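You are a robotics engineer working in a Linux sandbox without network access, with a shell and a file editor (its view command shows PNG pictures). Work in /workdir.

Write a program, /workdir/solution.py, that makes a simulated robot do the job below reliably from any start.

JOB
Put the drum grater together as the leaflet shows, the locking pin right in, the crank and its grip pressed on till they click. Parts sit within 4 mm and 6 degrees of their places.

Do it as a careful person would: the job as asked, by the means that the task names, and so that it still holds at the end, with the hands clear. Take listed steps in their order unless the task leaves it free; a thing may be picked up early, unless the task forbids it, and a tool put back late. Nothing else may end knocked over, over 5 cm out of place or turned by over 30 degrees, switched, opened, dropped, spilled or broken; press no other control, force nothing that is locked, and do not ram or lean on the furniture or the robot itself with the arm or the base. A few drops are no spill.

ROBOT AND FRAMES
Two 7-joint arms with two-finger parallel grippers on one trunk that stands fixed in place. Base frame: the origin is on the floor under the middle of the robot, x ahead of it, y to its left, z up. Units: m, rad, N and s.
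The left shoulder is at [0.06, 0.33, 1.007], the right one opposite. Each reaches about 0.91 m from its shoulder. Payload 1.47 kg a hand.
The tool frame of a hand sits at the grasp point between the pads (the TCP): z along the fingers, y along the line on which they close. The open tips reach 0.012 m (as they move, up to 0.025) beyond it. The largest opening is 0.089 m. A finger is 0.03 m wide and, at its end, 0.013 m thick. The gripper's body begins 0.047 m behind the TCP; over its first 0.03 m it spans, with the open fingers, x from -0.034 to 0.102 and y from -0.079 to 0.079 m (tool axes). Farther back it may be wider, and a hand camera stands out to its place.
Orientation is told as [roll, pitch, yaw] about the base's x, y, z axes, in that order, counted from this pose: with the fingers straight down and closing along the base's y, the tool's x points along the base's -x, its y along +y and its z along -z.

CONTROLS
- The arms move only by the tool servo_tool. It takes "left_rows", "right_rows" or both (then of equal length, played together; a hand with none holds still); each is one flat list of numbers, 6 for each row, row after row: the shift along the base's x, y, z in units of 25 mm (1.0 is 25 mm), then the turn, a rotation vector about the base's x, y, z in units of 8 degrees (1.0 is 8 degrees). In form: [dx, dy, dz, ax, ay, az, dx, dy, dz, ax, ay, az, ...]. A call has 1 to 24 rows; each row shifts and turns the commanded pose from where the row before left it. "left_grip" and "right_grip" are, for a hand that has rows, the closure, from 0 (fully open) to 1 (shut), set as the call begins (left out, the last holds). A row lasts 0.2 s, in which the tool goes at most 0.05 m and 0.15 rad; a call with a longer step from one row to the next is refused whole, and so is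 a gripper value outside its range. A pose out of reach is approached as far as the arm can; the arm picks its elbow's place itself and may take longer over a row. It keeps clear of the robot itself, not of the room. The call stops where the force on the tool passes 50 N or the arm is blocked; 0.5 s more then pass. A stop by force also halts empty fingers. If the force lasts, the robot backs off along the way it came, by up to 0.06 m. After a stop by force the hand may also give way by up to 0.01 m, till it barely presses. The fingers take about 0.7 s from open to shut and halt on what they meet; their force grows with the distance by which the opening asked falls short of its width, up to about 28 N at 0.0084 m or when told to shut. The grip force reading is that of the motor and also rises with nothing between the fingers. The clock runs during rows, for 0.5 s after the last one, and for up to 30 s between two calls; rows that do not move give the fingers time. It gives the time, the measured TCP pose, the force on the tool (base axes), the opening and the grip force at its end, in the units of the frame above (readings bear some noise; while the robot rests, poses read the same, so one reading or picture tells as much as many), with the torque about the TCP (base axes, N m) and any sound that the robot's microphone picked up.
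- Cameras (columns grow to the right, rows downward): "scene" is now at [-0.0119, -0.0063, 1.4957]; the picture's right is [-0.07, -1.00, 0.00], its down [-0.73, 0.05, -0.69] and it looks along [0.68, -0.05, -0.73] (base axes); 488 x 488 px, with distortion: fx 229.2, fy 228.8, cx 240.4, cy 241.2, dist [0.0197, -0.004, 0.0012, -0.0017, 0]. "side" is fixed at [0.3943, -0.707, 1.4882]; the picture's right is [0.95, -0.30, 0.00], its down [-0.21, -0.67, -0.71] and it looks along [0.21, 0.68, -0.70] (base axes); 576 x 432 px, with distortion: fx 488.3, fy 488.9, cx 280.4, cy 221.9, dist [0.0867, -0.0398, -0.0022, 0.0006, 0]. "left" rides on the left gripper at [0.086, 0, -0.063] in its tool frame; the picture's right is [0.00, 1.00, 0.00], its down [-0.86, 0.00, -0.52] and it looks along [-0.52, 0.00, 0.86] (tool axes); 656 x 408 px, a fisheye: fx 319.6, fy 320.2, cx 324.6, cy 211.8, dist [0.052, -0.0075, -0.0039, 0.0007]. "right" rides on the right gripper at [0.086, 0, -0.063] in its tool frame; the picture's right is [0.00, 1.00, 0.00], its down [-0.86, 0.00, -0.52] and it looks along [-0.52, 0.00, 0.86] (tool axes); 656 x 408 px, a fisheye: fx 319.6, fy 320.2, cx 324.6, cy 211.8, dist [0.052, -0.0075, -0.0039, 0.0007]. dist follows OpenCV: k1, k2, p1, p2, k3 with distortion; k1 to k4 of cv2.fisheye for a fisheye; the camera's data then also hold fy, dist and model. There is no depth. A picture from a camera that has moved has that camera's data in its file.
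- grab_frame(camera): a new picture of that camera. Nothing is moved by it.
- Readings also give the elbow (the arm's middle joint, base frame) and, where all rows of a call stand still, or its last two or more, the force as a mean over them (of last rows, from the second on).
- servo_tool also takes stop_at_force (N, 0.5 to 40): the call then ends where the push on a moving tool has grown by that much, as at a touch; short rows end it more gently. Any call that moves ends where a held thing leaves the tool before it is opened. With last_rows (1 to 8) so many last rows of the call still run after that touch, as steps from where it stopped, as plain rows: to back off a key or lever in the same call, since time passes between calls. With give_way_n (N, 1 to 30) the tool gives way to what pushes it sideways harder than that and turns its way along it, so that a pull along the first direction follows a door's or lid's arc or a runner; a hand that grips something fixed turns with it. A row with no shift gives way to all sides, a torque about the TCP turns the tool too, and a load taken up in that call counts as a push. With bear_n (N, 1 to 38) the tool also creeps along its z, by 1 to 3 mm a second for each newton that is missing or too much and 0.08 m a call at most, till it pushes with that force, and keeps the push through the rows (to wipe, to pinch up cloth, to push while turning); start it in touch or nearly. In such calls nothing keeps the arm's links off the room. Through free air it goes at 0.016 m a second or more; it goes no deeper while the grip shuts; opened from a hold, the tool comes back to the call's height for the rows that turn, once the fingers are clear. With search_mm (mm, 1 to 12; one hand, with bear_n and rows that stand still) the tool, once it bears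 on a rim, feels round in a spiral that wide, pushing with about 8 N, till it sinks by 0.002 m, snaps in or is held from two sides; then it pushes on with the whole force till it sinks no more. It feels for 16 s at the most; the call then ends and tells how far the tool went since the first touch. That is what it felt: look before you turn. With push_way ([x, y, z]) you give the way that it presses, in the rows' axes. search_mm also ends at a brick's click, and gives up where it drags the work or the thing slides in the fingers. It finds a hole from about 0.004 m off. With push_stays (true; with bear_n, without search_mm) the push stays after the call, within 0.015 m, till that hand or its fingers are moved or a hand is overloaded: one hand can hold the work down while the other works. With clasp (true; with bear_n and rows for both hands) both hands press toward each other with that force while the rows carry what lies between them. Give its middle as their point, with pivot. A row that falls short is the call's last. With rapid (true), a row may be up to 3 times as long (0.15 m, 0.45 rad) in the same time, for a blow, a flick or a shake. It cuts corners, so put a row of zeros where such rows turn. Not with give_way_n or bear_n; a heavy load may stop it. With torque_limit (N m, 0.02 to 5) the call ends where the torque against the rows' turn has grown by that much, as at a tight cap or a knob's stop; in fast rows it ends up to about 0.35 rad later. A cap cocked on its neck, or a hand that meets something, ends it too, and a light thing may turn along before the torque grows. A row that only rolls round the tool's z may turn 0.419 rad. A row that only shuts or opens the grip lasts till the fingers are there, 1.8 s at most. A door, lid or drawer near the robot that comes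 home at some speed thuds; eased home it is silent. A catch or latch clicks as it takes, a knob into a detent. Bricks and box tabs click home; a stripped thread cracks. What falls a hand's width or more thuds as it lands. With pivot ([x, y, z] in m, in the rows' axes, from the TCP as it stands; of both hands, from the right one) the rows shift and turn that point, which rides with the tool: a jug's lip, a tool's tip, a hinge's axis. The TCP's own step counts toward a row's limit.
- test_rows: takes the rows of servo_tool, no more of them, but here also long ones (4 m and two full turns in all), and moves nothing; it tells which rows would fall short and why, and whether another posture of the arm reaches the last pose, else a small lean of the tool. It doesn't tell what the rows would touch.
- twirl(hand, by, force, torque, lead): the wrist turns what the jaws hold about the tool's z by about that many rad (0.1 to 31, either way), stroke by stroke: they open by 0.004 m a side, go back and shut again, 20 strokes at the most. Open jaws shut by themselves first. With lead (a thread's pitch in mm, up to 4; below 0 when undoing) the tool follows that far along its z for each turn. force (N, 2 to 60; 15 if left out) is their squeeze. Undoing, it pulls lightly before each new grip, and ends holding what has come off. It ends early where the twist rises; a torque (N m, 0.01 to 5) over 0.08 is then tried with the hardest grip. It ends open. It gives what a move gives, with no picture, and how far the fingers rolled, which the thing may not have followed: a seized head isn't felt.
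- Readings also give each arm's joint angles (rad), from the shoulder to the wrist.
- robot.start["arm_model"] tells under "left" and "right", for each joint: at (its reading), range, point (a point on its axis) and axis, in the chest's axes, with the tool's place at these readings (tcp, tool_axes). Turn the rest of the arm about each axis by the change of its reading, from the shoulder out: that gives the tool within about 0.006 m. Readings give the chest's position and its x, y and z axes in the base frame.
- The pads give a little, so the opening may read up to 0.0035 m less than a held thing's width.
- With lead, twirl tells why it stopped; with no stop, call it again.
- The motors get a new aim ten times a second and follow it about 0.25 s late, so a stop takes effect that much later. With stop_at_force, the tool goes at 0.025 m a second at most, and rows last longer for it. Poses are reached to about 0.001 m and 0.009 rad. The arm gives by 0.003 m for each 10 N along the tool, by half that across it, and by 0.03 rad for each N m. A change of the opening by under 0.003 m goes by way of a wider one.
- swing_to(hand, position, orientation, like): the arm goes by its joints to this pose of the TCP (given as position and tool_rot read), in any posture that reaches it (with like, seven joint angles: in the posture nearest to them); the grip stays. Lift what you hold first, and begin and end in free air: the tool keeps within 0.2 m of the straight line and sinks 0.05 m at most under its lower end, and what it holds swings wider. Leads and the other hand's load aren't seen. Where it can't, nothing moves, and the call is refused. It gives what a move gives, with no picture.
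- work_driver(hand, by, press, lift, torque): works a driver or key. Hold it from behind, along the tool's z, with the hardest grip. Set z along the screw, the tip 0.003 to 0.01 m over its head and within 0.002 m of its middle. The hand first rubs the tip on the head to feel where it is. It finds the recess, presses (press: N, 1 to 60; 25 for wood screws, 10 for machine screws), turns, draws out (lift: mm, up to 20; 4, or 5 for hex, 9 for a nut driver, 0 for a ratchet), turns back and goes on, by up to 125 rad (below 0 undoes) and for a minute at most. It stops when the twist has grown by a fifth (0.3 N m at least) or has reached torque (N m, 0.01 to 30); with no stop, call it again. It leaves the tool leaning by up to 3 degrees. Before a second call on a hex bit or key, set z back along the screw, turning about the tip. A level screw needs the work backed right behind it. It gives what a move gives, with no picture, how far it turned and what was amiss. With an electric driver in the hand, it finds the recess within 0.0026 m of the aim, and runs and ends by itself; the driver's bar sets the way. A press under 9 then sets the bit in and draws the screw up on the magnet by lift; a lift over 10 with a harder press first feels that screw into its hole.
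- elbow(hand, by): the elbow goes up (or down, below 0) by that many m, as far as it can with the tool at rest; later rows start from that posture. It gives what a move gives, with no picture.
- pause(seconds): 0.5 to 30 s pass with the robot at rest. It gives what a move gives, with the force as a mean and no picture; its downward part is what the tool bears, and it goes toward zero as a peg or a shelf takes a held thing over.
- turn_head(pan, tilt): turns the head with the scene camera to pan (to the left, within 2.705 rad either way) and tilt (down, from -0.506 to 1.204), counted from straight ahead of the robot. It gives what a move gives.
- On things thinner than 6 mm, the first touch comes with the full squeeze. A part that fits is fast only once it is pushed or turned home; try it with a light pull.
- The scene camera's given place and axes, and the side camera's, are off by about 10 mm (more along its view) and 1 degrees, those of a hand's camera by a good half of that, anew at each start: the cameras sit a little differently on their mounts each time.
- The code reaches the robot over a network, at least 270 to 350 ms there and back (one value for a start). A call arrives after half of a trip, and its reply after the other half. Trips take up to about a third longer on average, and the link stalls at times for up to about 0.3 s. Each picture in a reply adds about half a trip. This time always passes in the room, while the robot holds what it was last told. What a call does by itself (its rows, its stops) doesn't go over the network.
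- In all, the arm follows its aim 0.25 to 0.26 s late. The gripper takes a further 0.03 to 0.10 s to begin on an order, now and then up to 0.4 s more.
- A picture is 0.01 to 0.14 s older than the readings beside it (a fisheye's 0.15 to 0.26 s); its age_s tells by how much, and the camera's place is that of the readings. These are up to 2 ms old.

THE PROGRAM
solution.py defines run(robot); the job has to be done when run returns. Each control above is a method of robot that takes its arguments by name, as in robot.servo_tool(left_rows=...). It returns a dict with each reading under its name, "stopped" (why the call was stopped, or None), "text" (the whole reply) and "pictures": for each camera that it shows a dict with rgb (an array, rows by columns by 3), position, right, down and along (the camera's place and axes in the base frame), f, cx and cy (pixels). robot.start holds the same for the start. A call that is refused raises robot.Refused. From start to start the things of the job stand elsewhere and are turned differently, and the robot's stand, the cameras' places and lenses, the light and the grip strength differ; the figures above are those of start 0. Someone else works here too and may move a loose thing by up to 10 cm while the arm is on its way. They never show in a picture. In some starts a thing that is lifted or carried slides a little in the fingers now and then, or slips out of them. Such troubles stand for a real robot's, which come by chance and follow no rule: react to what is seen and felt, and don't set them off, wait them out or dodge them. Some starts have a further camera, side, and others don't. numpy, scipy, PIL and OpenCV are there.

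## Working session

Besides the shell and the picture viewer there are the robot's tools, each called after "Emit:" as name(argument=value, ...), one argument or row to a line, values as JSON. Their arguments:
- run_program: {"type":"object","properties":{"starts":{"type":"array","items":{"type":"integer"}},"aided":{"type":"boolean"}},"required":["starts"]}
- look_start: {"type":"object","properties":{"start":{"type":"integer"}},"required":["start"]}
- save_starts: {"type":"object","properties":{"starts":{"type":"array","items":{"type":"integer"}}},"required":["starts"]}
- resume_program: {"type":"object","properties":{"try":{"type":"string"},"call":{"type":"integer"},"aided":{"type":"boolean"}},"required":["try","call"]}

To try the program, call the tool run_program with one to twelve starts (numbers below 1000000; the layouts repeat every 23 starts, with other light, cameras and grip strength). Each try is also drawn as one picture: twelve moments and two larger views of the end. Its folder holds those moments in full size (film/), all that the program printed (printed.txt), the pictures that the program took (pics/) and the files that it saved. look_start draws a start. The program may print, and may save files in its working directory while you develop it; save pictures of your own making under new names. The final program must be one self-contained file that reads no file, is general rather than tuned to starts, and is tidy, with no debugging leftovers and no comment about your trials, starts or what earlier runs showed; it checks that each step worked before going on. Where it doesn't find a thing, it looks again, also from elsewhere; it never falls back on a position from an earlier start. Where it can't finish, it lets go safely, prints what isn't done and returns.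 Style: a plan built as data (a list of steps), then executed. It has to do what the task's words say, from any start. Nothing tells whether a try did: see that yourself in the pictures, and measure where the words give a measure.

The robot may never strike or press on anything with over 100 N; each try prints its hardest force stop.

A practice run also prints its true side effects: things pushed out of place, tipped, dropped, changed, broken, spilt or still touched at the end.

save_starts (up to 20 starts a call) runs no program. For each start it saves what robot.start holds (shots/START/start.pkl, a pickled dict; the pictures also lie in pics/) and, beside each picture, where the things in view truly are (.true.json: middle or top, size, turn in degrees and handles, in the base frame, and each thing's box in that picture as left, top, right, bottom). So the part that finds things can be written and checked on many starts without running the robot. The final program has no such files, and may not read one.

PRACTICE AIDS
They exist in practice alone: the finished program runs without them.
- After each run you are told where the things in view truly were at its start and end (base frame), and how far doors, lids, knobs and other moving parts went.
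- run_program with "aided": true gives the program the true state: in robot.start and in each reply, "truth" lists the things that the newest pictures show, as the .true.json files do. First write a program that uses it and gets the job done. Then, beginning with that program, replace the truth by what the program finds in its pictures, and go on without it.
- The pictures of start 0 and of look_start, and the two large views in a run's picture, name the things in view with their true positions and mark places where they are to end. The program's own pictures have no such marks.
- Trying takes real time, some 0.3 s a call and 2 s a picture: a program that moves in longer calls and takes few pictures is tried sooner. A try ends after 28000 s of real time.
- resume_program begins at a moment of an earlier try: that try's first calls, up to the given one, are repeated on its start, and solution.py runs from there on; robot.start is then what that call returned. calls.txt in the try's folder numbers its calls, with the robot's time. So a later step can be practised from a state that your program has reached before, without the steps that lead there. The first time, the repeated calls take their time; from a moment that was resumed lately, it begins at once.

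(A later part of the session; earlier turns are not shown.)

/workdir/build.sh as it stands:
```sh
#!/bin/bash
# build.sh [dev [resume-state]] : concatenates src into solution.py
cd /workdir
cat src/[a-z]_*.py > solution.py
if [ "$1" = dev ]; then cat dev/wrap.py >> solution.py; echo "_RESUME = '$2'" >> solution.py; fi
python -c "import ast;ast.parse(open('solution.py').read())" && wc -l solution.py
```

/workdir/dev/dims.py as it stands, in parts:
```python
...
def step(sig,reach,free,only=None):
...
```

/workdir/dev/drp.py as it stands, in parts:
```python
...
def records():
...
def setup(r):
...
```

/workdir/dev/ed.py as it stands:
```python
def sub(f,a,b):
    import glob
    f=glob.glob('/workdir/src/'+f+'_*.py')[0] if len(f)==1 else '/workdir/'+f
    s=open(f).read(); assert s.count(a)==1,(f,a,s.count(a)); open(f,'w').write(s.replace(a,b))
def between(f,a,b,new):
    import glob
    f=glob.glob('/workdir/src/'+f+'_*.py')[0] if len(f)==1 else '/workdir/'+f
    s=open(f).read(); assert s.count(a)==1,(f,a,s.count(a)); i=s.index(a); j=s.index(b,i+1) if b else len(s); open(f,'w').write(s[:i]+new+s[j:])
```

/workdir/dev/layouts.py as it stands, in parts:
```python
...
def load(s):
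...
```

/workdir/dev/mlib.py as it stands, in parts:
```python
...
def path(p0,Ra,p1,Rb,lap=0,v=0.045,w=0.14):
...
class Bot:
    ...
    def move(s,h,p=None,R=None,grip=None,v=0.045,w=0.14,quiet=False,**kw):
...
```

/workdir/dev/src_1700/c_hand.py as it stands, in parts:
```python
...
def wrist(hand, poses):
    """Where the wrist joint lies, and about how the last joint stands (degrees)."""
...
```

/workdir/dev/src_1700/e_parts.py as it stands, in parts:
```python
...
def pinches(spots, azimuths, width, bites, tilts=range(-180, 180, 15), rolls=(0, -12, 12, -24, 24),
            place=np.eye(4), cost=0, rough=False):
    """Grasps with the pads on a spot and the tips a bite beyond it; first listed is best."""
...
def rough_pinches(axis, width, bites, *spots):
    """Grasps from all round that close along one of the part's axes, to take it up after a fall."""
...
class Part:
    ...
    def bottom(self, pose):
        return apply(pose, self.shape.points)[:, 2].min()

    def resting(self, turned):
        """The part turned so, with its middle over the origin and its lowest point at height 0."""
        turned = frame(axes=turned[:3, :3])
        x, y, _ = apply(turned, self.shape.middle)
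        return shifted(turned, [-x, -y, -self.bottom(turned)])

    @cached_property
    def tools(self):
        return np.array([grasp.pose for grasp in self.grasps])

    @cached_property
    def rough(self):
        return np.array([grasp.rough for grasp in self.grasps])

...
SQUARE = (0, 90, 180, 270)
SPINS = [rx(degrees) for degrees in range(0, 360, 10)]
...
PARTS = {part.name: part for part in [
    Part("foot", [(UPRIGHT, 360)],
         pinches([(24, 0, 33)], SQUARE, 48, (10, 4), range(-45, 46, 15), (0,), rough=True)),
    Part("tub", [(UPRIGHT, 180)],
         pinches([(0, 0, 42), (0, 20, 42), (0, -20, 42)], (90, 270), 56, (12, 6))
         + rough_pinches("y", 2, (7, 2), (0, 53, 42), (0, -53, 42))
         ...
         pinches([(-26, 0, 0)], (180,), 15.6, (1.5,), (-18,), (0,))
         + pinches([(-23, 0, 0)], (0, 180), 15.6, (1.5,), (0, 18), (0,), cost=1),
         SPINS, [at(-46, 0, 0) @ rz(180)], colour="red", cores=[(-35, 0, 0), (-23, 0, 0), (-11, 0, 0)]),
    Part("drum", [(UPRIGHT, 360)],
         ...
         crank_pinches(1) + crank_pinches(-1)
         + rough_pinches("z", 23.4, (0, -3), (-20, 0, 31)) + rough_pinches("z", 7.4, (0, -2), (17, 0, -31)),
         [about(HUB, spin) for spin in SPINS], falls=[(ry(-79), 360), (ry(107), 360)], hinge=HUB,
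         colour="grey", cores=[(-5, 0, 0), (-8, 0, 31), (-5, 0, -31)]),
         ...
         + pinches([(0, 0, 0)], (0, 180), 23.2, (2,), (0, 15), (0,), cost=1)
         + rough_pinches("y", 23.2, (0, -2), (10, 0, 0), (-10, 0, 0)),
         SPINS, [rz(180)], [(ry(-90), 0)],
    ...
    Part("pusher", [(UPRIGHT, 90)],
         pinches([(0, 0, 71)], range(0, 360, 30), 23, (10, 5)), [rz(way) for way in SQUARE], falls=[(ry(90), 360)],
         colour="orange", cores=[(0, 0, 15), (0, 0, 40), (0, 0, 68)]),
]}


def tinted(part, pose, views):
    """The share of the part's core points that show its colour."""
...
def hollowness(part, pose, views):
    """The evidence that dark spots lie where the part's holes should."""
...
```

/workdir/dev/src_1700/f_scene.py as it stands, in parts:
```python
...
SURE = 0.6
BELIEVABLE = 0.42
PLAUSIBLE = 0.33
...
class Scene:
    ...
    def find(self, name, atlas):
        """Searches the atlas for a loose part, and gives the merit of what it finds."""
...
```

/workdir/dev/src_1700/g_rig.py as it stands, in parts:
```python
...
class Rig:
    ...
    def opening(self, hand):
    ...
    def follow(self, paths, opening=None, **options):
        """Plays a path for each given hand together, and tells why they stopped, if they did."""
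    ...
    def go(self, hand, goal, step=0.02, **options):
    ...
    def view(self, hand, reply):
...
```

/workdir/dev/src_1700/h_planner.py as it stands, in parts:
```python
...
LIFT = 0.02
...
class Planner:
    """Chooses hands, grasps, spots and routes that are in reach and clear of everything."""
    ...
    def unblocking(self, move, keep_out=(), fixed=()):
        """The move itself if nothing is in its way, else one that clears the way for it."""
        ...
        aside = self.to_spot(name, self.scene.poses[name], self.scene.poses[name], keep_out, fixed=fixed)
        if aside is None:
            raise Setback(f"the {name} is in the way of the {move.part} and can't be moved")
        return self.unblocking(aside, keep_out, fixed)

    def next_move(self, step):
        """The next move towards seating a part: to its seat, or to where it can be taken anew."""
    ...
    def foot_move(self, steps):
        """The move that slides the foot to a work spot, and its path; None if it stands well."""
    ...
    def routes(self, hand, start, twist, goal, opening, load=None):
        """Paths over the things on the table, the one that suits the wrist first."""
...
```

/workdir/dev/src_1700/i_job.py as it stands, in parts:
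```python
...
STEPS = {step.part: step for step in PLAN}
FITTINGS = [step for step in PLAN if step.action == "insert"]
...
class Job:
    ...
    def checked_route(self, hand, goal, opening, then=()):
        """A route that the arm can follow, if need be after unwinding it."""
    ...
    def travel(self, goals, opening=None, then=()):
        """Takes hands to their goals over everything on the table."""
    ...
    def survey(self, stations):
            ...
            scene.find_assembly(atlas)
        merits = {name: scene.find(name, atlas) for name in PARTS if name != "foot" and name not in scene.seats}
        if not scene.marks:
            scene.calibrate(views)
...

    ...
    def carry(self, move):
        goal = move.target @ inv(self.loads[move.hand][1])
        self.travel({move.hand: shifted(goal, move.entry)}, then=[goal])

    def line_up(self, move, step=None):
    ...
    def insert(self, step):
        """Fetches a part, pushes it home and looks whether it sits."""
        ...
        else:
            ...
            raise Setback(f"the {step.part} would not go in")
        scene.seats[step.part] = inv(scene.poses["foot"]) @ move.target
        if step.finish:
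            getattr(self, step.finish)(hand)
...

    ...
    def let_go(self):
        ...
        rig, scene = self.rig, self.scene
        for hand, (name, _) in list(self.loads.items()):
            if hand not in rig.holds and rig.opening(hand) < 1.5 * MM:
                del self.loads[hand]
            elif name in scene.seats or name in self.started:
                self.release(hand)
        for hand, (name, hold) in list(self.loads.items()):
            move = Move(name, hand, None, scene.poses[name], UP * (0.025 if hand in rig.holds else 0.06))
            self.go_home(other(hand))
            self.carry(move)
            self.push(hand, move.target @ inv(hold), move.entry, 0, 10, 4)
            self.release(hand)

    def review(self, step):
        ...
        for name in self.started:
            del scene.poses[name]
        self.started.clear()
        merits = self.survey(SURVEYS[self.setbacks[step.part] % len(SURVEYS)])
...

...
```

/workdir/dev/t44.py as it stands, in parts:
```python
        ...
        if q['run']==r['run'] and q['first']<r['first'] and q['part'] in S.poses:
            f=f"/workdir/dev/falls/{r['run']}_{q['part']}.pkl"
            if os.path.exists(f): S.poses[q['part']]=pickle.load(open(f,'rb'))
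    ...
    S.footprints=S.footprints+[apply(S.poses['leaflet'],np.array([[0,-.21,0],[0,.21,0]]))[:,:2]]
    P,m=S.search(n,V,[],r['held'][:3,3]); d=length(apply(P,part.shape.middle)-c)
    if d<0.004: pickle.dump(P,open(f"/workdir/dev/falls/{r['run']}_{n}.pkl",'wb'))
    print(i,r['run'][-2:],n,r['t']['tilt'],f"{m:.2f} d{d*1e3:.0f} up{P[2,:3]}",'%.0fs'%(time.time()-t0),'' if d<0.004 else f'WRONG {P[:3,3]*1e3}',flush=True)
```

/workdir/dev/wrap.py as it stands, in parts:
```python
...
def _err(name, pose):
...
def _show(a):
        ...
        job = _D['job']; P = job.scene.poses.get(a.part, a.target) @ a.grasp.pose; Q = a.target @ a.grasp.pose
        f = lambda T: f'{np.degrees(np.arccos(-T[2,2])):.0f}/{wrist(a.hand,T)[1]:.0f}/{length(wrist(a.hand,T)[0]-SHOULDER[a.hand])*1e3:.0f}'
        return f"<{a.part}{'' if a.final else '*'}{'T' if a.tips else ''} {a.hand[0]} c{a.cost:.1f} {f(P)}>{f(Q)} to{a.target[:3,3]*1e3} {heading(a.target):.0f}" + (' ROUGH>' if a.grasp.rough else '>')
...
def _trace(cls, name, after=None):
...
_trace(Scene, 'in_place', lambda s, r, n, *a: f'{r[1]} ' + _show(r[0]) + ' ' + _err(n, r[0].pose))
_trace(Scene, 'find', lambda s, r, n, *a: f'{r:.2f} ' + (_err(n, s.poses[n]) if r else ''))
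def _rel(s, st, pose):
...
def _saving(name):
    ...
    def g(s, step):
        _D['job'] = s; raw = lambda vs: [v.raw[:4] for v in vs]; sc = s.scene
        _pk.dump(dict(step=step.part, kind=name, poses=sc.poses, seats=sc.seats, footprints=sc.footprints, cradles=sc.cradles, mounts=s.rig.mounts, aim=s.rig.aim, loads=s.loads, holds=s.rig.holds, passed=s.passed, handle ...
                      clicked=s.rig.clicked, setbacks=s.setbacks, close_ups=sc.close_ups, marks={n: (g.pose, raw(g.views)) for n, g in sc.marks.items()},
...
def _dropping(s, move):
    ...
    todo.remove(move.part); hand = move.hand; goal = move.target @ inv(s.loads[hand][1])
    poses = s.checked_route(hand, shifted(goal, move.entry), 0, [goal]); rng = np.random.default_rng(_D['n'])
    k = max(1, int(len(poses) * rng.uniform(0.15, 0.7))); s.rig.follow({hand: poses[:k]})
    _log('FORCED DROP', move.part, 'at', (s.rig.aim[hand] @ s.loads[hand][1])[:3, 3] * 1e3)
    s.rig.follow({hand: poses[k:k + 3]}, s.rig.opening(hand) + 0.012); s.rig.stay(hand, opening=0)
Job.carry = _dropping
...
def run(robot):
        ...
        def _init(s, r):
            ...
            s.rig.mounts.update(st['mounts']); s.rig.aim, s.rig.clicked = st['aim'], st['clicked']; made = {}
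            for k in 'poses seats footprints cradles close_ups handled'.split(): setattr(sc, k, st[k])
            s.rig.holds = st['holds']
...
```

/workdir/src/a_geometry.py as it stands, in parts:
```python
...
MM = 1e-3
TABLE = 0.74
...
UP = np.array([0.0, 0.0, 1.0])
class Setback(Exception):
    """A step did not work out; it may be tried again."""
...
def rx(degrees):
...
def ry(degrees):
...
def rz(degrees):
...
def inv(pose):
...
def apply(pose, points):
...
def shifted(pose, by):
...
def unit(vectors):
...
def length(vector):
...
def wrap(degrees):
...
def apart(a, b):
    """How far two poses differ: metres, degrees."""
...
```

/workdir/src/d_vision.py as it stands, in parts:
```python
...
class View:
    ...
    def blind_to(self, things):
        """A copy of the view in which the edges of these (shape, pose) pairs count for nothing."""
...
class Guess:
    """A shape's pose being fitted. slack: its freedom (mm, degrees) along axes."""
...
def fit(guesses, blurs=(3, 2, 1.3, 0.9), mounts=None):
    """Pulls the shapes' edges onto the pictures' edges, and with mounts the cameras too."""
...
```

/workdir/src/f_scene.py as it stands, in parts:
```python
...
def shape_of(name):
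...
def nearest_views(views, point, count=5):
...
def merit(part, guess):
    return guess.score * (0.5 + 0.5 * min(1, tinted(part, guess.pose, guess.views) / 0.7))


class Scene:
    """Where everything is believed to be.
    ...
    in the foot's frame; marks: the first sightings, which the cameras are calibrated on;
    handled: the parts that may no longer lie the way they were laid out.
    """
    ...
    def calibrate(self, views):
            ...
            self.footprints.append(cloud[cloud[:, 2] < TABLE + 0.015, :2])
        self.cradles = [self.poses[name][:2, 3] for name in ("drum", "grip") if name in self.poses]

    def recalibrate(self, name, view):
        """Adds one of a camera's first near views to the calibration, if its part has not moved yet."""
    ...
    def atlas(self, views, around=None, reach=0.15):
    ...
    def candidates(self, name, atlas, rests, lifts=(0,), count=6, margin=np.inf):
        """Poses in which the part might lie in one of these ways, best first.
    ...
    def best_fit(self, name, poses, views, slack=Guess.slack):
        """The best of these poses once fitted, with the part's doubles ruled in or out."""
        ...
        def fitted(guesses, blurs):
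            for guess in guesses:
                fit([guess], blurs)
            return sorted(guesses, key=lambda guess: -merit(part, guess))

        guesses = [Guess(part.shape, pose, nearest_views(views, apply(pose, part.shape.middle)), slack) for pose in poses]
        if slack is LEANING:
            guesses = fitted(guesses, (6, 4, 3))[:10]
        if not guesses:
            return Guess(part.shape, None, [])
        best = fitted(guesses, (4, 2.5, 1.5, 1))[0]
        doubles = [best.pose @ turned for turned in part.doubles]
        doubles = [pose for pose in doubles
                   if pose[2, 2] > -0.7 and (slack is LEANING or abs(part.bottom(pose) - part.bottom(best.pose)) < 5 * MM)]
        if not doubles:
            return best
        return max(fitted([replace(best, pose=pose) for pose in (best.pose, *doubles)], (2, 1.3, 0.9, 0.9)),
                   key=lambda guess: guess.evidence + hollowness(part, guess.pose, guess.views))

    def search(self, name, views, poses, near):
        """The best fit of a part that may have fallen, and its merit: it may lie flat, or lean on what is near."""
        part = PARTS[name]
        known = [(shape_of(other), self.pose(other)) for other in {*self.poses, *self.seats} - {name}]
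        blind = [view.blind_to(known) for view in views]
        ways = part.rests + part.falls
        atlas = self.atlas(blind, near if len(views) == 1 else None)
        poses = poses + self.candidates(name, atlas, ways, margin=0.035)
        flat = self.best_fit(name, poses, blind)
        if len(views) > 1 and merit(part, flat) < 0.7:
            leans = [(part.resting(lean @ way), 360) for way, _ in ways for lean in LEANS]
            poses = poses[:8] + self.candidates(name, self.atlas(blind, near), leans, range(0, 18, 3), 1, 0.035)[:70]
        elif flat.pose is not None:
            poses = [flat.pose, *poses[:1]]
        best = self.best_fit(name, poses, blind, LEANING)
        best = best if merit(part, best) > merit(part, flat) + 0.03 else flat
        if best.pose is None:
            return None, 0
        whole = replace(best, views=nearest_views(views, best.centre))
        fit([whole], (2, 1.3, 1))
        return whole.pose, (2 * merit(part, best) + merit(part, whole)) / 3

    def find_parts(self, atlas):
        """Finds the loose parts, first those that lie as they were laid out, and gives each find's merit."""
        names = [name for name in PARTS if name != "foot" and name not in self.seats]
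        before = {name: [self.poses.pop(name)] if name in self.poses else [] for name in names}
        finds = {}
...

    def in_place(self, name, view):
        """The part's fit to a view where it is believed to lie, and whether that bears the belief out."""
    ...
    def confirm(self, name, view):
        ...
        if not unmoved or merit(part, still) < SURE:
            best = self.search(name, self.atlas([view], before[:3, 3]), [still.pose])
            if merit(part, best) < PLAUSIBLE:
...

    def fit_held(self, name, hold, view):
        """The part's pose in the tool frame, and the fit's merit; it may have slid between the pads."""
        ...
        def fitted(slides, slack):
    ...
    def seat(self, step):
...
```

```bash
cd /workdir/dev; cat > /tmp/e.py <<'E'
import sys; sys.path.insert(0,'/workdir/dev')
from ed import *
sub('f','''    return guess.score * (0.5 + 0.5 * min(1, tinted(part, guess.pose, guess.views) / 0.7))
''','''    """How well a guess bears out the part's edges and colour; nothing if there is none, or it sinks into the table."""
    if guess.pose is None or part.bottom(guess.pose) < TABLE - 5 * MM:
        return 0
    return guess.score * (0.5 + 0.5 * min(1, tinted(part, guess.pose, guess.views) / 0.7))
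''')
between('f','        guesses = [Guess(part.shape, pose, nearest_views(views, apply(pose, part.shape.middle)), slack)','    def in_place(','''        guesses = [Guess(part.shape, pose, nearest_views(views, apply(pose, part.shape.middle)), slack)
                   for pose in poses]
        if not guesses:
            return Guess(part.shape, None, [])
        if slack is LEANING:
            guesses = fitted(guesses, (6, 4, 3))[:10]
        best = fitted(guesses, (4, 2.5, 1.5, 1))[0]
        lowest_allowed = part.bottom(best.pose) - 5 * MM
        doubles = [pose for pose in (best.pose @ turned for turned in part.doubles) if pose[2, 2] > -0.7
                   and 0 < part.bottom(pose) - lowest_allowed < (np.inf if slack is LEANING else 10 * MM)]
        if not doubles:
            return best
        return max(fitted([replace(best, pose=pose) for pose in (best.pose, *doubles)], (2, 1.3, 0.9, 0.9)),
                   key=lambda guess: guess.evidence + hollowness(part, guess.pose, guess.views))

    def search(self, name, atlas, poses):
        """The best pose, and its merit, for a part that lies as laid out: at one of these poses or elsewhere."""
        best = self.best_fit(name, poses + self.candidates(name, atlas, PARTS[name].rests), atlas.views)
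        return best.pose, merit(PARTS[name], best)

    def search_fallen(self, name, views, poses, near):
        """The same for a part that may have fallen: it may lie flat in any way, or lean on something near."""
        part, ways = PARTS[name], PARTS[name].rests + PARTS[name].falls
        known = [(shape_of(other), self.pose(other)) for other in {*self.poses, *self.seats} - {name}]
        blind = [view.blind_to(known) for view in views]
        poses = poses + self.candidates(name, self.atlas(blind, None if views[1:] else near), ways, margin=0.035)
        flat = self.best_fit(name, poses, blind)
        if views[1:] and merit(part, flat) < 0.68:
            leans = [(part.resting(lean @ way), 360) for way, _ in ways for lean in LEANS]
            poses = poses[:8] + self.candidates(name, self.atlas(blind, near), leans, range(0, 18, 3), 1, 0.035)[:70]
        else:
            poses = poses[:1] + [flat.pose] * bool(poses)
        leaning = self.best_fit(name, poses, blind, LEANING)
        best = leaning if merit(part, leaning) > merit(part, flat) + 0.03 else flat
        if best.pose is None:
            return None, 0
        whole = replace(best, views=nearest_views(views, best.centre))
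        fit([whole], (2, 1.3, 1))
        return whole.pose, (2 * merit(part, best) + merit(part, whole)) / 3

    def find_parts(self, atlas):
        """Finds the loose parts, first those that lie as they were laid out, and gives each find's merit."""
        names = [name for name in PARTS if name != "foot" and name not in self.seats]
        before = {name: [self.lose(name, self.poses[name])] if name in self.poses else [] for name in names}
        merits = {}
        for name in names:
            self.views[name] = atlas.views
            if name not in self.handled:
                pose, belief = self.search(name, atlas, before[name])
                if belief > (SURE if self.marks else BELIEVABLE):
                    self.poses[name], merits[name] = pose, belief
        for name in sorted(set(names) - set(merits), key=lambda name: (not before[name], name)):
            near = self.whereabouts.get(name, self.poses["foot"])[:3, 3]
            pose, merits[name] = self.search_fallen(name, atlas.views, before[name], near) if self.marks else (None, 0)
            if merits[name] > (BELIEVABLE if PARTS[name].colour in (None, "grey") else PLAUSIBLE):
                self.poses[name] = pose
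                self.handled.add(name)
        return merits

    def lose(self, name, pose):
        """Forgets where a loose part lies, but not the pose that it last had."""
        self.poses.pop(name, None)
        self.whereabouts[name] = pose
        return pose

''')
between('f','            best = self.search(name, self.atlas([view], before[:3, 3]), [still.pose])','    def fit_held(','''            finds = [self.search(name, self.atlas([view], before[:3, 3]), [still.pose])]
            if name in self.handled and not unmoved:
                finds.append(self.search_fallen(name, [view], [still.pose], before[:3, 3]))
            pose, belief = max(finds, key=lambda find: find[1])
            if belief < PLAUSIBLE:
                raise Setback(f"the {name} is not where it was")
            if not unmoved or belief > merit(part, still) + 0.1:
                self.poses[name], self.views[name] = pose, [view]
                return False
        self.recalibrate(name, view)
        self.views[name] = self.views[name] + [view]
        slack = LEANING if name in self.handled and self.views[name][4:] else Guess.slack
        self.poses[name] = self.best_fit(name, [before], self.views[name], slack).pose
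        return apart(self.poses[name], before)[1] < 15

''')
sub('f','''    handled: the parts that may no longer lie the way they were laid out.''','''    handled: the parts that may no longer lie the way they were laid out; whereabouts: the poses that parts last had.''')
sub('f','''        self.cradles = [self''','''        self.footprints.append(apply(self.poses["leaflet"], np.array([[0, -0.21, 0], [0, 0.21, 0]]))[:, :2])
        self.cradles = [self''')
sub('i','''        merits = {name: scene.find(name, atlas) for name in PARTS if name != "foot" and name not in scene.seats}
''','''        merits = scene.find_parts(atlas)
''')
sub('i','''        scene.seats[step.part] = inv(scene.poses["foot"]) @ move.target
''','''        scene.seats[step.part] = inv(scene.poses["foot"]) @ scene.lose(step.part, move.target)
''')
sub('i','''        for hand, (name, _) in list(self.loads.items()):
            if hand not in rig.holds and rig.opening(hand) < 1.5 * MM:
                del self.loads[hand]
''','''        for hand, (name, hold) in list(self.loads.items()):
            if hand not in rig.holds and rig.opening(hand) < 1.5 * MM:
                scene.lose(name, rig.pose(hand) @ hold)
                del self.loads[hand]
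''')
sub('i','''            del scene.poses[name]
''','''            scene.lose(name, scene.seat(STEPS[name]))
''')
sub('dev/wrap.py','''_trace(Scene, 'find', lambda s, r, n, *a: f'{r:.2f} ' + (_err(n, s.poses[n]) if r else ''))''','''_trace(Scene, 'find_parts', lambda s, r, *a: ''.join(f'\\n        {n} {m:.2f} ' + (_err(n, s.poses[n]) if n in s.poses else 'NOT FOUND') for n, m in r.items() if m < 0.6 or n in s.handled or not s.marks))''')
sub('dev/wrap.py','handled=sc.handled,','handled=sc.handled, whereabouts=sc.whereabouts,')
sub('dev/wrap.py',"close_ups handled'","close_ups handled whereabouts'")
sub('dev/t44.py','S.search(n','S.search_fallen(n')
E
python /tmp/e.py; (timeout 575 python t44.py 0 17 33 36 37 > /tmp/a.txt 2>&1 &  timeout 575 python t44.py 1 34 38 40 41 42 > /tmp/b.txt 2>&1; wait); sort -n /tmp/a.txt /tmp/b.txt
cat > t46.py <<'E'
from drp import *
import os
k=int(sys.argv[1]); only=list(map(int,sys.argv[2:])); R=list(records())
def show(a,S):
    P=S.poses[a.part]@a.grasp.pose; Q=a.target@a.grasp.pose; f=lambda T:f'{np.degrees(np.arccos(-T[2,2])):.0f}'
    return f"{a.part}{'' if a.final else '*'}{'T' if a.tips else ''}{'R' if a.grasp.rough else ''} {a.hand[0]} c{a.cost:.1f} {f(P)}>{f(Q)}"
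for i,r in enumerate(R):
    if (i not in only if only else i%2!=k) or r['c'][2]<0.7: continue
    S,V,B=setup(r); n=r['part']; t0=time.time(); step=STEPS[n]
    for q in R:
        if q['run']==r['run'] and q['first']<r['first']: S.poses.pop(q['part'],None)
    f=f"/workdir/dev/falls/{r['run']}_{n}.pkl"
    if not os.path.exists(f): continue
    S.poses[n]=pickle.load(open(f,'rb'))
    for s in FITTINGS[:FITTINGS.index(step)]: S.seats[s.part]=s.home; S.poses.pop(s.part,None)
    PL=Planner(S); out=[]
    try:
        for _ in range(6):
            m=PL.next_move(step); out.append(show(m,S))
            if m.final: break
            if m.tips: break
            S.poses[m.part]=m.target
    except Setback as e: out.append('FAIL '+str(e))
    print(i,r['run'][-2:],n,r['t']['tilt'],' | '.join(out),'%.0fs'%(time.time()-t0),flush=True)
E
(timeout 400 python t46.py 0 > /tmp/a.txt 2>&1 &  timeout 400 python t46.py 1 > /tmp/b.txt 2>&1; wait); sort -n /tmp/a.txt /tmp/b.txt
```

```text
17 73 pin 117 0.39 d13 up[0.3 0.3 0.9] 23s WRONG [495.3   3.1 756.5]
33 75 drum 90 0.70 d1 up[ 0. -0.  1.] 10s 
34 75 crank 7 0.50 d90 up[-1.   0.3 -0.1] 53s WRONG [ 662.9 -177.7  764.8]
36 75 pusher 90 0.71 d2 up[-1. -0.  0.] 10s 
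37 76 tub 77 0.59 d1 up[-1.   0.1  0.2] 57s 
38 76 column 90 0.75 d1 up[-0.  1.  0.] 11s 
40 76 drum 84 0.68 d0 up[ 0.1 -0.4  0.9] 38s 
41 76 grip 90 0.74 d2 up[-0. -0.  1.] 7s 
42 76 hopper 86 0.78 d1 up[0.  1.  0.1] 46s 
0 71 tub 5 tub l c1.2 5>0 0s
1 71 housing 97 housing* l c8.4 6>6 | housing*R l c13.7 38>61 | housing l c1.9 15>15 4s
2 71 pin 105 FAIL no grasp takes the pin to its place 0s
3 71 drum 90 drum l c2.0 0>0 0s
4 71 crank 90 crank*R r c5.5 15>15 | crank r c2.7 15>5 1s
5 71 grip 90 hopper* r c1.8 0>0 | grip r c1.4 15>15 1s
6 71 hopper 86 hopper*TR r c4.5 25>30 8s
7 71 pusher 0 pusher r c1.3 0>0 0s
8 72 pin 90 pin l c2.0 18>18 0s
9 72 drum 90 drum l c1.2 0>0 0s
10 72 crank 11 FAIL no grasp takes the crank to its place 0s
11 72 grip 117 grip*R r c5.2 28>0 | grip r c1.4 15>15 1s
12 72 hopper 0 hopper r c2.2 15>15 0s
13 72 pusher 90 pusher r c6.0 60>30 1s
14 73 tub 20 tub r c1.8 16>15 0s
15 73 column 0 column r c1.3 0>0 0s
16 73 housing 90 housing* r c8.3 15>15 | housing r c4.9 45>45 1s
18 73 drum 90 drum l c1.2 0>0 0s
19 73 crank 11 crank*R r c7.4 46>45 | crank r c1.7 15>5 1s
20 73 grip 90 grip r c1.3 15>15 0s
21 73 hopper 0 hopper r c7.7 60>60 6s
22 73 pusher 89 FAIL no grasp takes the pusher to its place 3s
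23 74 pin 83 pin l c1.3 13>18 0s
24 74 drum 90 drum l c1.0 0>0 0s
25 74 crank 128 crank*R r c5.1 12>30 | crank r c1.7 15>5 1s
26 74 grip 90 grip r c1.7 12>15 0s
27 74 hopper 0 hopper r c1.2 0>0 0s
28 74 pusher 90 FAIL no grasp takes the pusher to its place 2s
29 75 tub 5 tub l c1.1 4>0 0s
30 75 column 83 column l c5.3 38>45 1s
31 75 housing 82 housing l c4.8 37>45 0s
32 75 pin 107 pin r c2.0 34>18 0s
33 75 drum 90 drum l c1.1 0>0 0s
36 75 pusher 90 FAIL no grasp takes the pusher to its place 1s
37 76 tub 77 tub*R l c8.8 47>30 | tub l c1.4 15>15 0s
38 76 column 90 column*R r c8.7 1>1 | column*R r c8.6 30>60 | column r c0.9 0>0 8s
40 76 drum 84 drum*R l c7.9 22>0 | drum l c1.2 0>0 0s
41 76 grip 90 grip r c1.3 15>15 0s
42 76 hopper 86 hopper*TR r c8.1 4>60 13s
```

```bash
cd /workdir/dev; cat > /tmp/e.py <<'E'
import sys; sys.path.insert(0,'/workdir/dev')
from ed import *
sub('e','''         pinches([(0, 0, 71)], range(0, 360, 30), 23, (10, 5)), [rz(way) for way in SQUARE], falls=[(ry(90), 360)],
''','''         pinches([(0, 0, 71)], range(0, 360, 30), 23, (10, 5))
         + [grasp for axis in "xy" for grasp in rough_pinches(axis, 34.4, (8, 2), (0, 0, 30), (0, 0, 46))],
         [rz(way) for way in SQUARE], falls=[(ry(90), 360)],
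''')
sub('e','''rough_pinches("z", 7.4, (0, -2), (17, 0, -31)),''','''rough_pinches("z", 7.4, (0, -2), (17, 0, -31))
         + rough_pinches("y", 14, (4, 0), (-4.8, 0, 0)),''')
sub('e','''(1.5,), (0, 18), (0,), cost=1),''','''(1.5,), (0, 18), (0,), cost=1)
         + rough_pinches("y", 15.6, (1.5,), (-23, 0, 0), (-35, 0, 0), (-12, 0, 0)),''')
sub('e','''rough_pinches("y", 23.2, (0, -2), (10, 0, 0), (-10, 0, 0)),''','''rough_pinches("y", 23.2, (0, -2), (10, 0, 0), (-10, 0, 0)) + rough_pinches("x", 38, (0, -2), (0, 0, 0)),''')
sub('e','''    @cached_property
    def tools''','''    def levelled(self, pose):
        """The same pose; a round part is spun to have its z axis upwards."""
        return pose @ rx(np.degrees(np.arctan2(-pose[2, 1], pose[2, 2]))) if self.twins is SPINS else pose

    @cached_property
    def tools''')
sub('f','''                fit([guess], blurs)
            return sorted''','''                fit([guess], blurs)
                guess.pose = part.levelled(guess.pose)
            return sorted''')
sub('h','''        if aside is None:
''','''        if aside is None:
            self.failures[move.hand, id(move.grasp)] += 2
''')
sub('dev/t46.py',"S.poses[n]=pickle.load(open(f,'rb'))","S.poses[n]=PARTS[n].levelled(pickle.load(open(f,'rb')))")
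E
python /tmp/e.py; timeout 400 python t46.py 0 2 10 22 28 36 11 32 13 40; cat t15.py; ls /tmp/scene*.pkl | wc -l
```

```text
2 71 pin 105 pin r c1.9 32>18 0s
10 72 crank 11 crank*R r c10.5 19>19 | crank*R r c8.2 46>45 | crank r c1.4 15>5 22s
11 72 grip 117 grip*R r c5.2 28>0 | grip r c1.4 15>15 1s
13 72 pusher 90 pusher r c6.0 60>30 1s
22 73 pusher 89 pusher*R r c9.2 28>60 | pusher r c1.1 0>0 1s
28 74 pusher 90 pusher*R r c7.5 0>0 | pusher*R r c7.6 30>60 | pusher r c1.1 0>0 3s
32 75 pin 107 pin r c2.0 34>18 0s
36 75 pusher 90 pusher*R r c7.3 0>0 | pusher r c5.3 60>30 2s
40 76 drum 84 drum l c1.2 6>0 0s
from vis import *
def show(m):
    P=S.poses[m.part]@m.grasp.pose; Q=m.target@m.grasp.pose
    f=lambda T:f'{np.degrees(np.arccos(-T[2,2])):.0f}/{wrist(m.hand,T)[1]:.0f}/{length(wrist(m.hand,T)[0]-SHOULDER[m.hand])*1e3:.0f}'
    return f"{m.part[:3]}{'' if m.final else '*'} {m.hand[0]} c{m.cost:.1f} {f(P)}>{f(Q)}"+(' ROUGH' if m.grasp.rough else '')
for s in map(int,sys.argv[1:]):
    poses,fp,cr,M=pickle.load(open(f'/tmp/scene{s}.pkl','rb')); S=Scene(M); S.poses,S.footprints,S.cradles=poses,fp,cr; PL=Planner(S); out=[]; t=time.time()
    try:
        for k in range(8):
            m,path=PL.foot_move(FITTINGS)
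            if m is None: break
            m=PL.unblocking(m); out.append(show(m)+(f' [{m.target[:2,3]} {heading(m.target):.0f} {len(path)} {"pinch" if m.grasp.width else ""}]' if m.final else '')); S.poses[m.part]=m.target
        for st in FITTINGS:
            for k in range(6):
                m=PL.next_move(st)
                if not m.final or m.cost>4: out.append(show(m))
                S.poses[m.part]=m.target
                if m.final: S.seats[st.part]=st.home; break
    except Setback as e: out.append('FAIL '+str(e))
    print(s%23,f'{time.time()-t:.0f}s',' | '.join(out),flush=True)
23
```

```bash
cd /workdir/dev; cat > t47.py <<'E'
from vis import *
H={}
for s in map(int,sys.argv[1:]):
    poses,fp,cr,M=pickle.load(open(f'/tmp/scene{s}.pkl','rb')); S=Scene(M); S.poses,S.footprints,S.cradles=poses,fp,cr; PL=Planner(S); out=[]; t=time.time()
    f=f'/tmp/moves{s}.pkl'; import os
    if not os.path.exists(f):
        moves=[]
        for k in range(8):
            m,path=PL.foot_move(FITTINGS)
            if m is None: break
            m=PL.unblocking(m); moves.append((dict(S.poses),dict(S.seats),m)); S.poses[m.part]=m.target
        for st in FITTINGS:
            for k in range(6):
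                m=PL.next_move(st); moves.append((dict(S.poses),dict(S.seats),m)); S.poses[m.part]=m.target
                if m.final: S.seats[st.part]=st.home; break
        pickle.dump(moves,open(f,'wb'))
    t=time.time()
    for S.poses,S.seats,m in pickle.load(open(f,'rb')):
        if m.part=='foot': continue
        start=shifted(S.poses[m.part]@m.grasp.pose,UP*LIFT); goal=shifted(m.target@m.grasp.pose,m.entry); hold=inv(m.grasp.pose)
        R=next(PL.routes(m.hand,start,wrist(m.hand,start)[1],goal,m.grasp.width,(m.part,hold)))
        z=np.array([PARTS[m.part].bottom(p@hold)-TABLE for p in R])*1e3; H.setdefault(m.part+'*'*(not m.final),[]).append((z.mean(),z.max(),z[-1]))
        out.append(f"{m.part[:3]}{'' if m.final else '*'} {z.mean():.0f}/{z.max():.0f}")
    print(s%23,f'{time.time()-t:.0f}s',' '.join(out),flush=True)
print({k:np.mean(v,0).round() for k,v in H.items()})
E
(timeout 570 python t47.py $(seq 23 34) > /tmp/a.txt 2>&1 &  timeout 570 python t47.py $(seq 35 45) > /tmp/b.txt 2>&1; wait); cat /tmp/a.txt /tmp/b.txt
```

```text
0 4s tub* 45/49 tub 69/74 col 66/70 hou* 80/95 hou 139/149 pin 166/224 dru 154/199 cra 134/174 gri 87/99 hop 195/224 pus 202/249
1 3s tub* 67/74 tub 66/70 col 86/95 hou 125/145 pin 166/224 dru 154/199 cra 136/174 gri 88/99 hop 179/224 pus 198/249
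2 3s tub 70/74 col 88/99 hou 119/145 pin 166/224 dru 154/199 cra 134/174 gri 87/99 hop 189/224 pus 202/249
3 4s tub 101/124 col 82/95 hou 135/145 pin 166/224 dru 152/199 cra 177/199 gri 88/99 hop 179/224 pus 177/245
4 2s tub 48/56 col 89/99 hou 131/145 pin 163/224 dru 152/199 cra 134/174 gri 87/99 hop 189/224 pus 204/249
5 2s tub 41/56 col 84/95 hou 135/145 pin 163/224 dru 152/199 cra 131/174 gri 87/102 hop 186/224 pus 201/245
6 2s tub 103/124 col 82/95 hou 136/149 pin 89/99 dru 154/199 cra 131/174 pus* 27/29 gri 85/99 hop 170/224 pus 195/249
7 2s tub 51/56 col 63/70 hou 132/149 pin 163/224 dru 152/199 pus* 43/49 cra 134/174 gri 87/99 hop 189/245 pus 185/245
8 2s tub 89/99 col 85/95 hou 132/149 pin 89/99 dru 154/199 cra* 27/29 cra 134/174 pus* 27/29 gri 104/124 hop 183/224 pus 192/249
9 2s tub 104/124 col 83/95 hou* 42/45 hou 134/145 pin 89/99 dru 157/199 cra 131/174 gri 86/99 hop 189/245 pus 177/245
10 2s tub 47/56 col 87/99 hou 132/149 pin 163/224 dru 152/199 cra 131/174 hop* 27/29 gri 86/99 hop 187/224 pus 201/245
11 2s tub 69/74 col 89/99 hou 129/149 pin 165/224 dru 154/199 cra 136/174 gri 88/99 hop 197/245 pus 191/245
{'tub*': array([56., 62., 27.]), 'tub': array([71., 82., 56.]), 'column': array([82., 92., 60.]), 'housing*': array([61., 70., 27.]), 'housing': array([132., 147., 128.]), 'pin': array([146., 193.,  88.]), 'drum': array([153., 199., 122.]), 'crank': array([137., 176., 134.]), 'grip': array([ 88., 101.,  72.]), 'hopper': array([186., 229., 217.]), 'pusher': array([194., 247., 236.]), 'pusher*': array([32., 36., 28.]), 'crank*': array([27., 29., 29.]), 'hopper*': array([27., 29., 29.])}
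12 5s tub 105/124 col 89/99 hou 121/145 pin 168/224 dru 157/199 cra* 44/49 cra 176/199 pus* 27/29 gri 86/99 hop 183/245 pus 200/249
13 5s tub 68/74 col 89/99 hou 134/145 pin 163/224 dru 152/199 cra 177/199 gri 88/99 hop 189/224 pus 200/249
14 6s tub 49/56 col 88/99 hou* 43/49 hou 141/149 pin 89/99 dru 154/199 cra 177/199 gri 87/99 hop 192/245 pus 177/245
15 3s tub 52/56 col 61/70 hou 130/145 pin 89/99 dru 157/199 cra 145/199 gri 85/99 hop 209/249 pus 198/249
16 2s col* 23/25 tub 52/56 col 80/95 hou 124/145 pin 83/99 dru 159/199 cra 131/174 gri 85/99 hop 214/249 pus 195/249
17 2s tub 49/56 col 86/95 hou 133/149 pin* 27/29 pin 89/99 dru 154/199 cra 128/174 gri 85/99 hop 186/245 pus 181/245
18 2s tub 39/56 col 80/95 hou 135/145 pin 166/224 dru 154/199 cra 131/174 gri 86/99 hop 192/245 pus 192/249
19 3s tub 68/74 col 66/70 hou 130/149 pin 88/99 dru 152/199 cra 177/199 gri 87/99 hop 199/245 pus 185/245
20 3s tub* 44/49 tub 49/56 col 90/99 hou 127/149 pin 165/224 dru 154/199 cra 128/174 gri 85/99 hop 182/220 pus 198/249
21 2s tub 69/74 col 88/99 hou 132/145 pin 165/224 dru 154/199 cra 134/174 pus* 44/49 gri 87/99 hop 182/224 pus 192/249
22 3s col* 42/45 hou* 23/25 tub 68/74 col 88/99 hou 131/145 pin 163/224 dru 152/199 cra 177/199 gri 88/99 hop 185/220 pus 202/249
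{'tub': array([61., 69., 56.]), 'column': array([82., 93., 60.]), 'housing': array([131., 146., 128.]), 'pin': array([130., 167.,  88.]), 'drum': array([154., 199., 122.]), 'crank*': array([44., 49., 29.]), 'crank': array([153., 188., 134.]), 'pusher*': array([36., 39., 29.]), 'grip': array([86., 99., 72.]), 'hopper': array([192., 237., 217.]), 'pusher': array([193., 248., 236.]), 'housing*': array([33., 37., 27.]), 'column*': array([33., 35., 27.]), 'pin*': array([27., 29., 29.]), 'tub*': array([44., 49., 25.])}
```

```bash
cd /workdir/dev; sed -e "s/goal=shifted(m.target@m.grasp.pose,m.entry);/goal=shifted(m.target@m.grasp.pose,m.entry+unit(m.entry)*[0.025,0.025,0]); out+=['INF']*bool(np.isinf(strain(m.hand,goal)));/" t47.py > t48.py; (timeout 570 python t48.py $(seq 23 34) > /tmp/a.txt 2>&1 &  timeout 570 python t48.py $(seq 35 45) > /tmp/b.txt 2>&1; wait); cat /tmp/a.txt /tmp/b.txt | sed -e 's/tub.*hou [0-9/]*//' -e 's/hop .*//' | cut -c1-330
```

```text
0 3s  pin 89/99 dru 79/122 cra 85/134 gri 51/72 
1 2s  pin 89/99 dru 79/122 cra 85/134 gri 50/72 
2 2s  pin 89/99 dru 79/122 cra 86/134 gri 51/72 
3 2s  pin 89/99 dru 80/122 cra 76/134 gri 50/72 
4 2s  pin 89/99 dru 80/122 cra 86/134 gri 51/72 
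5 2s  pin 88/99 dru 80/122 cra 86/134 gri 51/72 
6 2s  pin 89/99 dru 79/122 cra 89/134 pus* 27/29 gri 51/72 
7 2s  pin 89/99 dru 80/122 pus* 43/49 cra 85/134 gri 86/99 
8 2s  pin 89/99 dru 79/122 cra* 27/29 cra 86/134 pus* 27/29 gri 102/124 
9 2s  pin 89/99 dru 79/122 cra 86/134 gri 51/72 
10 1s  pin 88/99 dru 80/122 cra 86/134 hop* 27/29 gri 51/72 
11 1s  pin 89/99 dru 79/122 cra 85/134 gri 50/72 
{'tub*': array([56., 62., 27.]), 'tub': array([71., 82., 56.]), 'column': array([82., 92., 60.]), 'housing*': array([61., 70., 27.]), 'housing': array([132., 147., 128.]), 'pin': array([89., 99., 88.]), 'drum': array([ 80., 122., 122.]), 'crank': array([ 85., 134., 134.]), 'grip': array([58., 78., 72.]), 'hopper': array([186., 2
12 3s  pin 89/99 dru 79/122 cra* 44/49 cra 121/134 pus* 27/29 gri 51/72 
13 2s  pin 88/99 dru 80/122 cra 87/134 gri 50/72 
14 3s  pin 89/99 dru 79/122 cra 76/134 gri 51/72 
15 2s  pin 89/99 dru 79/122 cra 88/134 gri 51/72 
16 2s col* 23/25  pin 54/88 dru 78/122 cra 86/134 gri 51/72 
17 2s  pin* 27/29 pin 89/99 dru 79/122 cra 88/134 gri 51/72 
18 2s  pin 153/199 dru 79/122 cra 86/134 gri 51/72 
19 3s  pin 88/99 dru 80/122 cra 110/134 gri 50/72 
20 1s  pin 89/99 dru 79/122 cra 88/134 gri 51/72 
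21 1s  pin 88/99 dru 79/122 cra 85/134 pus* 44/49 gri 86/99 
22 1s col* 42/45 hou* 23/25  pin 88/99 dru 80/122 cra 76/134 gri 50/72 
{'tub': array([61., 69., 56.]), 'column': array([82., 93., 60.]), 'housing': array([131., 146., 128.]), 'pin': array([ 91., 107.,  88.]), 'drum': array([ 79., 122., 122.]), 'crank*': array([44., 49., 29.]), 'crank': array([ 90., 134., 134.]), 'pusher*': array([36., 39., 29.]), 'grip': array([54., 74., 72.]), 'hopper': array([192
```

```bash
cd /workdir/dev; cat > /tmp/e.py <<'E'
import sys; sys.path.insert(0,'/workdir/dev')
from ed import *
sub('i','''        goal = move.target @ inv(self.loads[move.hand][1])
        self.travel({move.hand: shifted(goal, move.entry)}, then=[goal])
''','''        """Takes the held part to where it lines up; a level entry is come at from further out, which keeps it low."""
        goal, lead = move.target @ inv(self.loads[move.hand][1]), unit(move.entry) * [0.025, 0.025, 0]
        self.travel({move.hand: shifted(goal, move.entry + lead)}, then=[goal])
        if length(lead) > MM:
            self.rig.go(move.hand, shifted(goal, move.entry), 0.008, stop_at_force=10)
''')
sub('dev/wrap.py','''    poses = s.checked_route(hand, shifted(goal, move.entry), 0, [goal]); rng''','''    poses = s.checked_route(hand, shifted(goal, move.entry + unit(move.entry) * [0.025, 0.025, 0]), 0, [goal]); rng''')
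sub('dev/wrap.py','''s.rig.follow({hand: poses[k:k + 3]}, s.rig.opening(hand) + 0.012)''','''s.rig.follow({hand: poses[k:k + 2]}, s.rig.opening(hand) + 0.02)''')
E
python /tmp/e.py; echo "{'77':['tub','crank','hopper'],'78':['column','grip','pusher'],'79':['housing','drum','hopper'],'80':['pin','crank','pusher'],'81':['drum','grip'],'82':['pin','hopper']}" > drops.txt; cd ..; ./build.sh dev
```

```text
2306 solution.py
```

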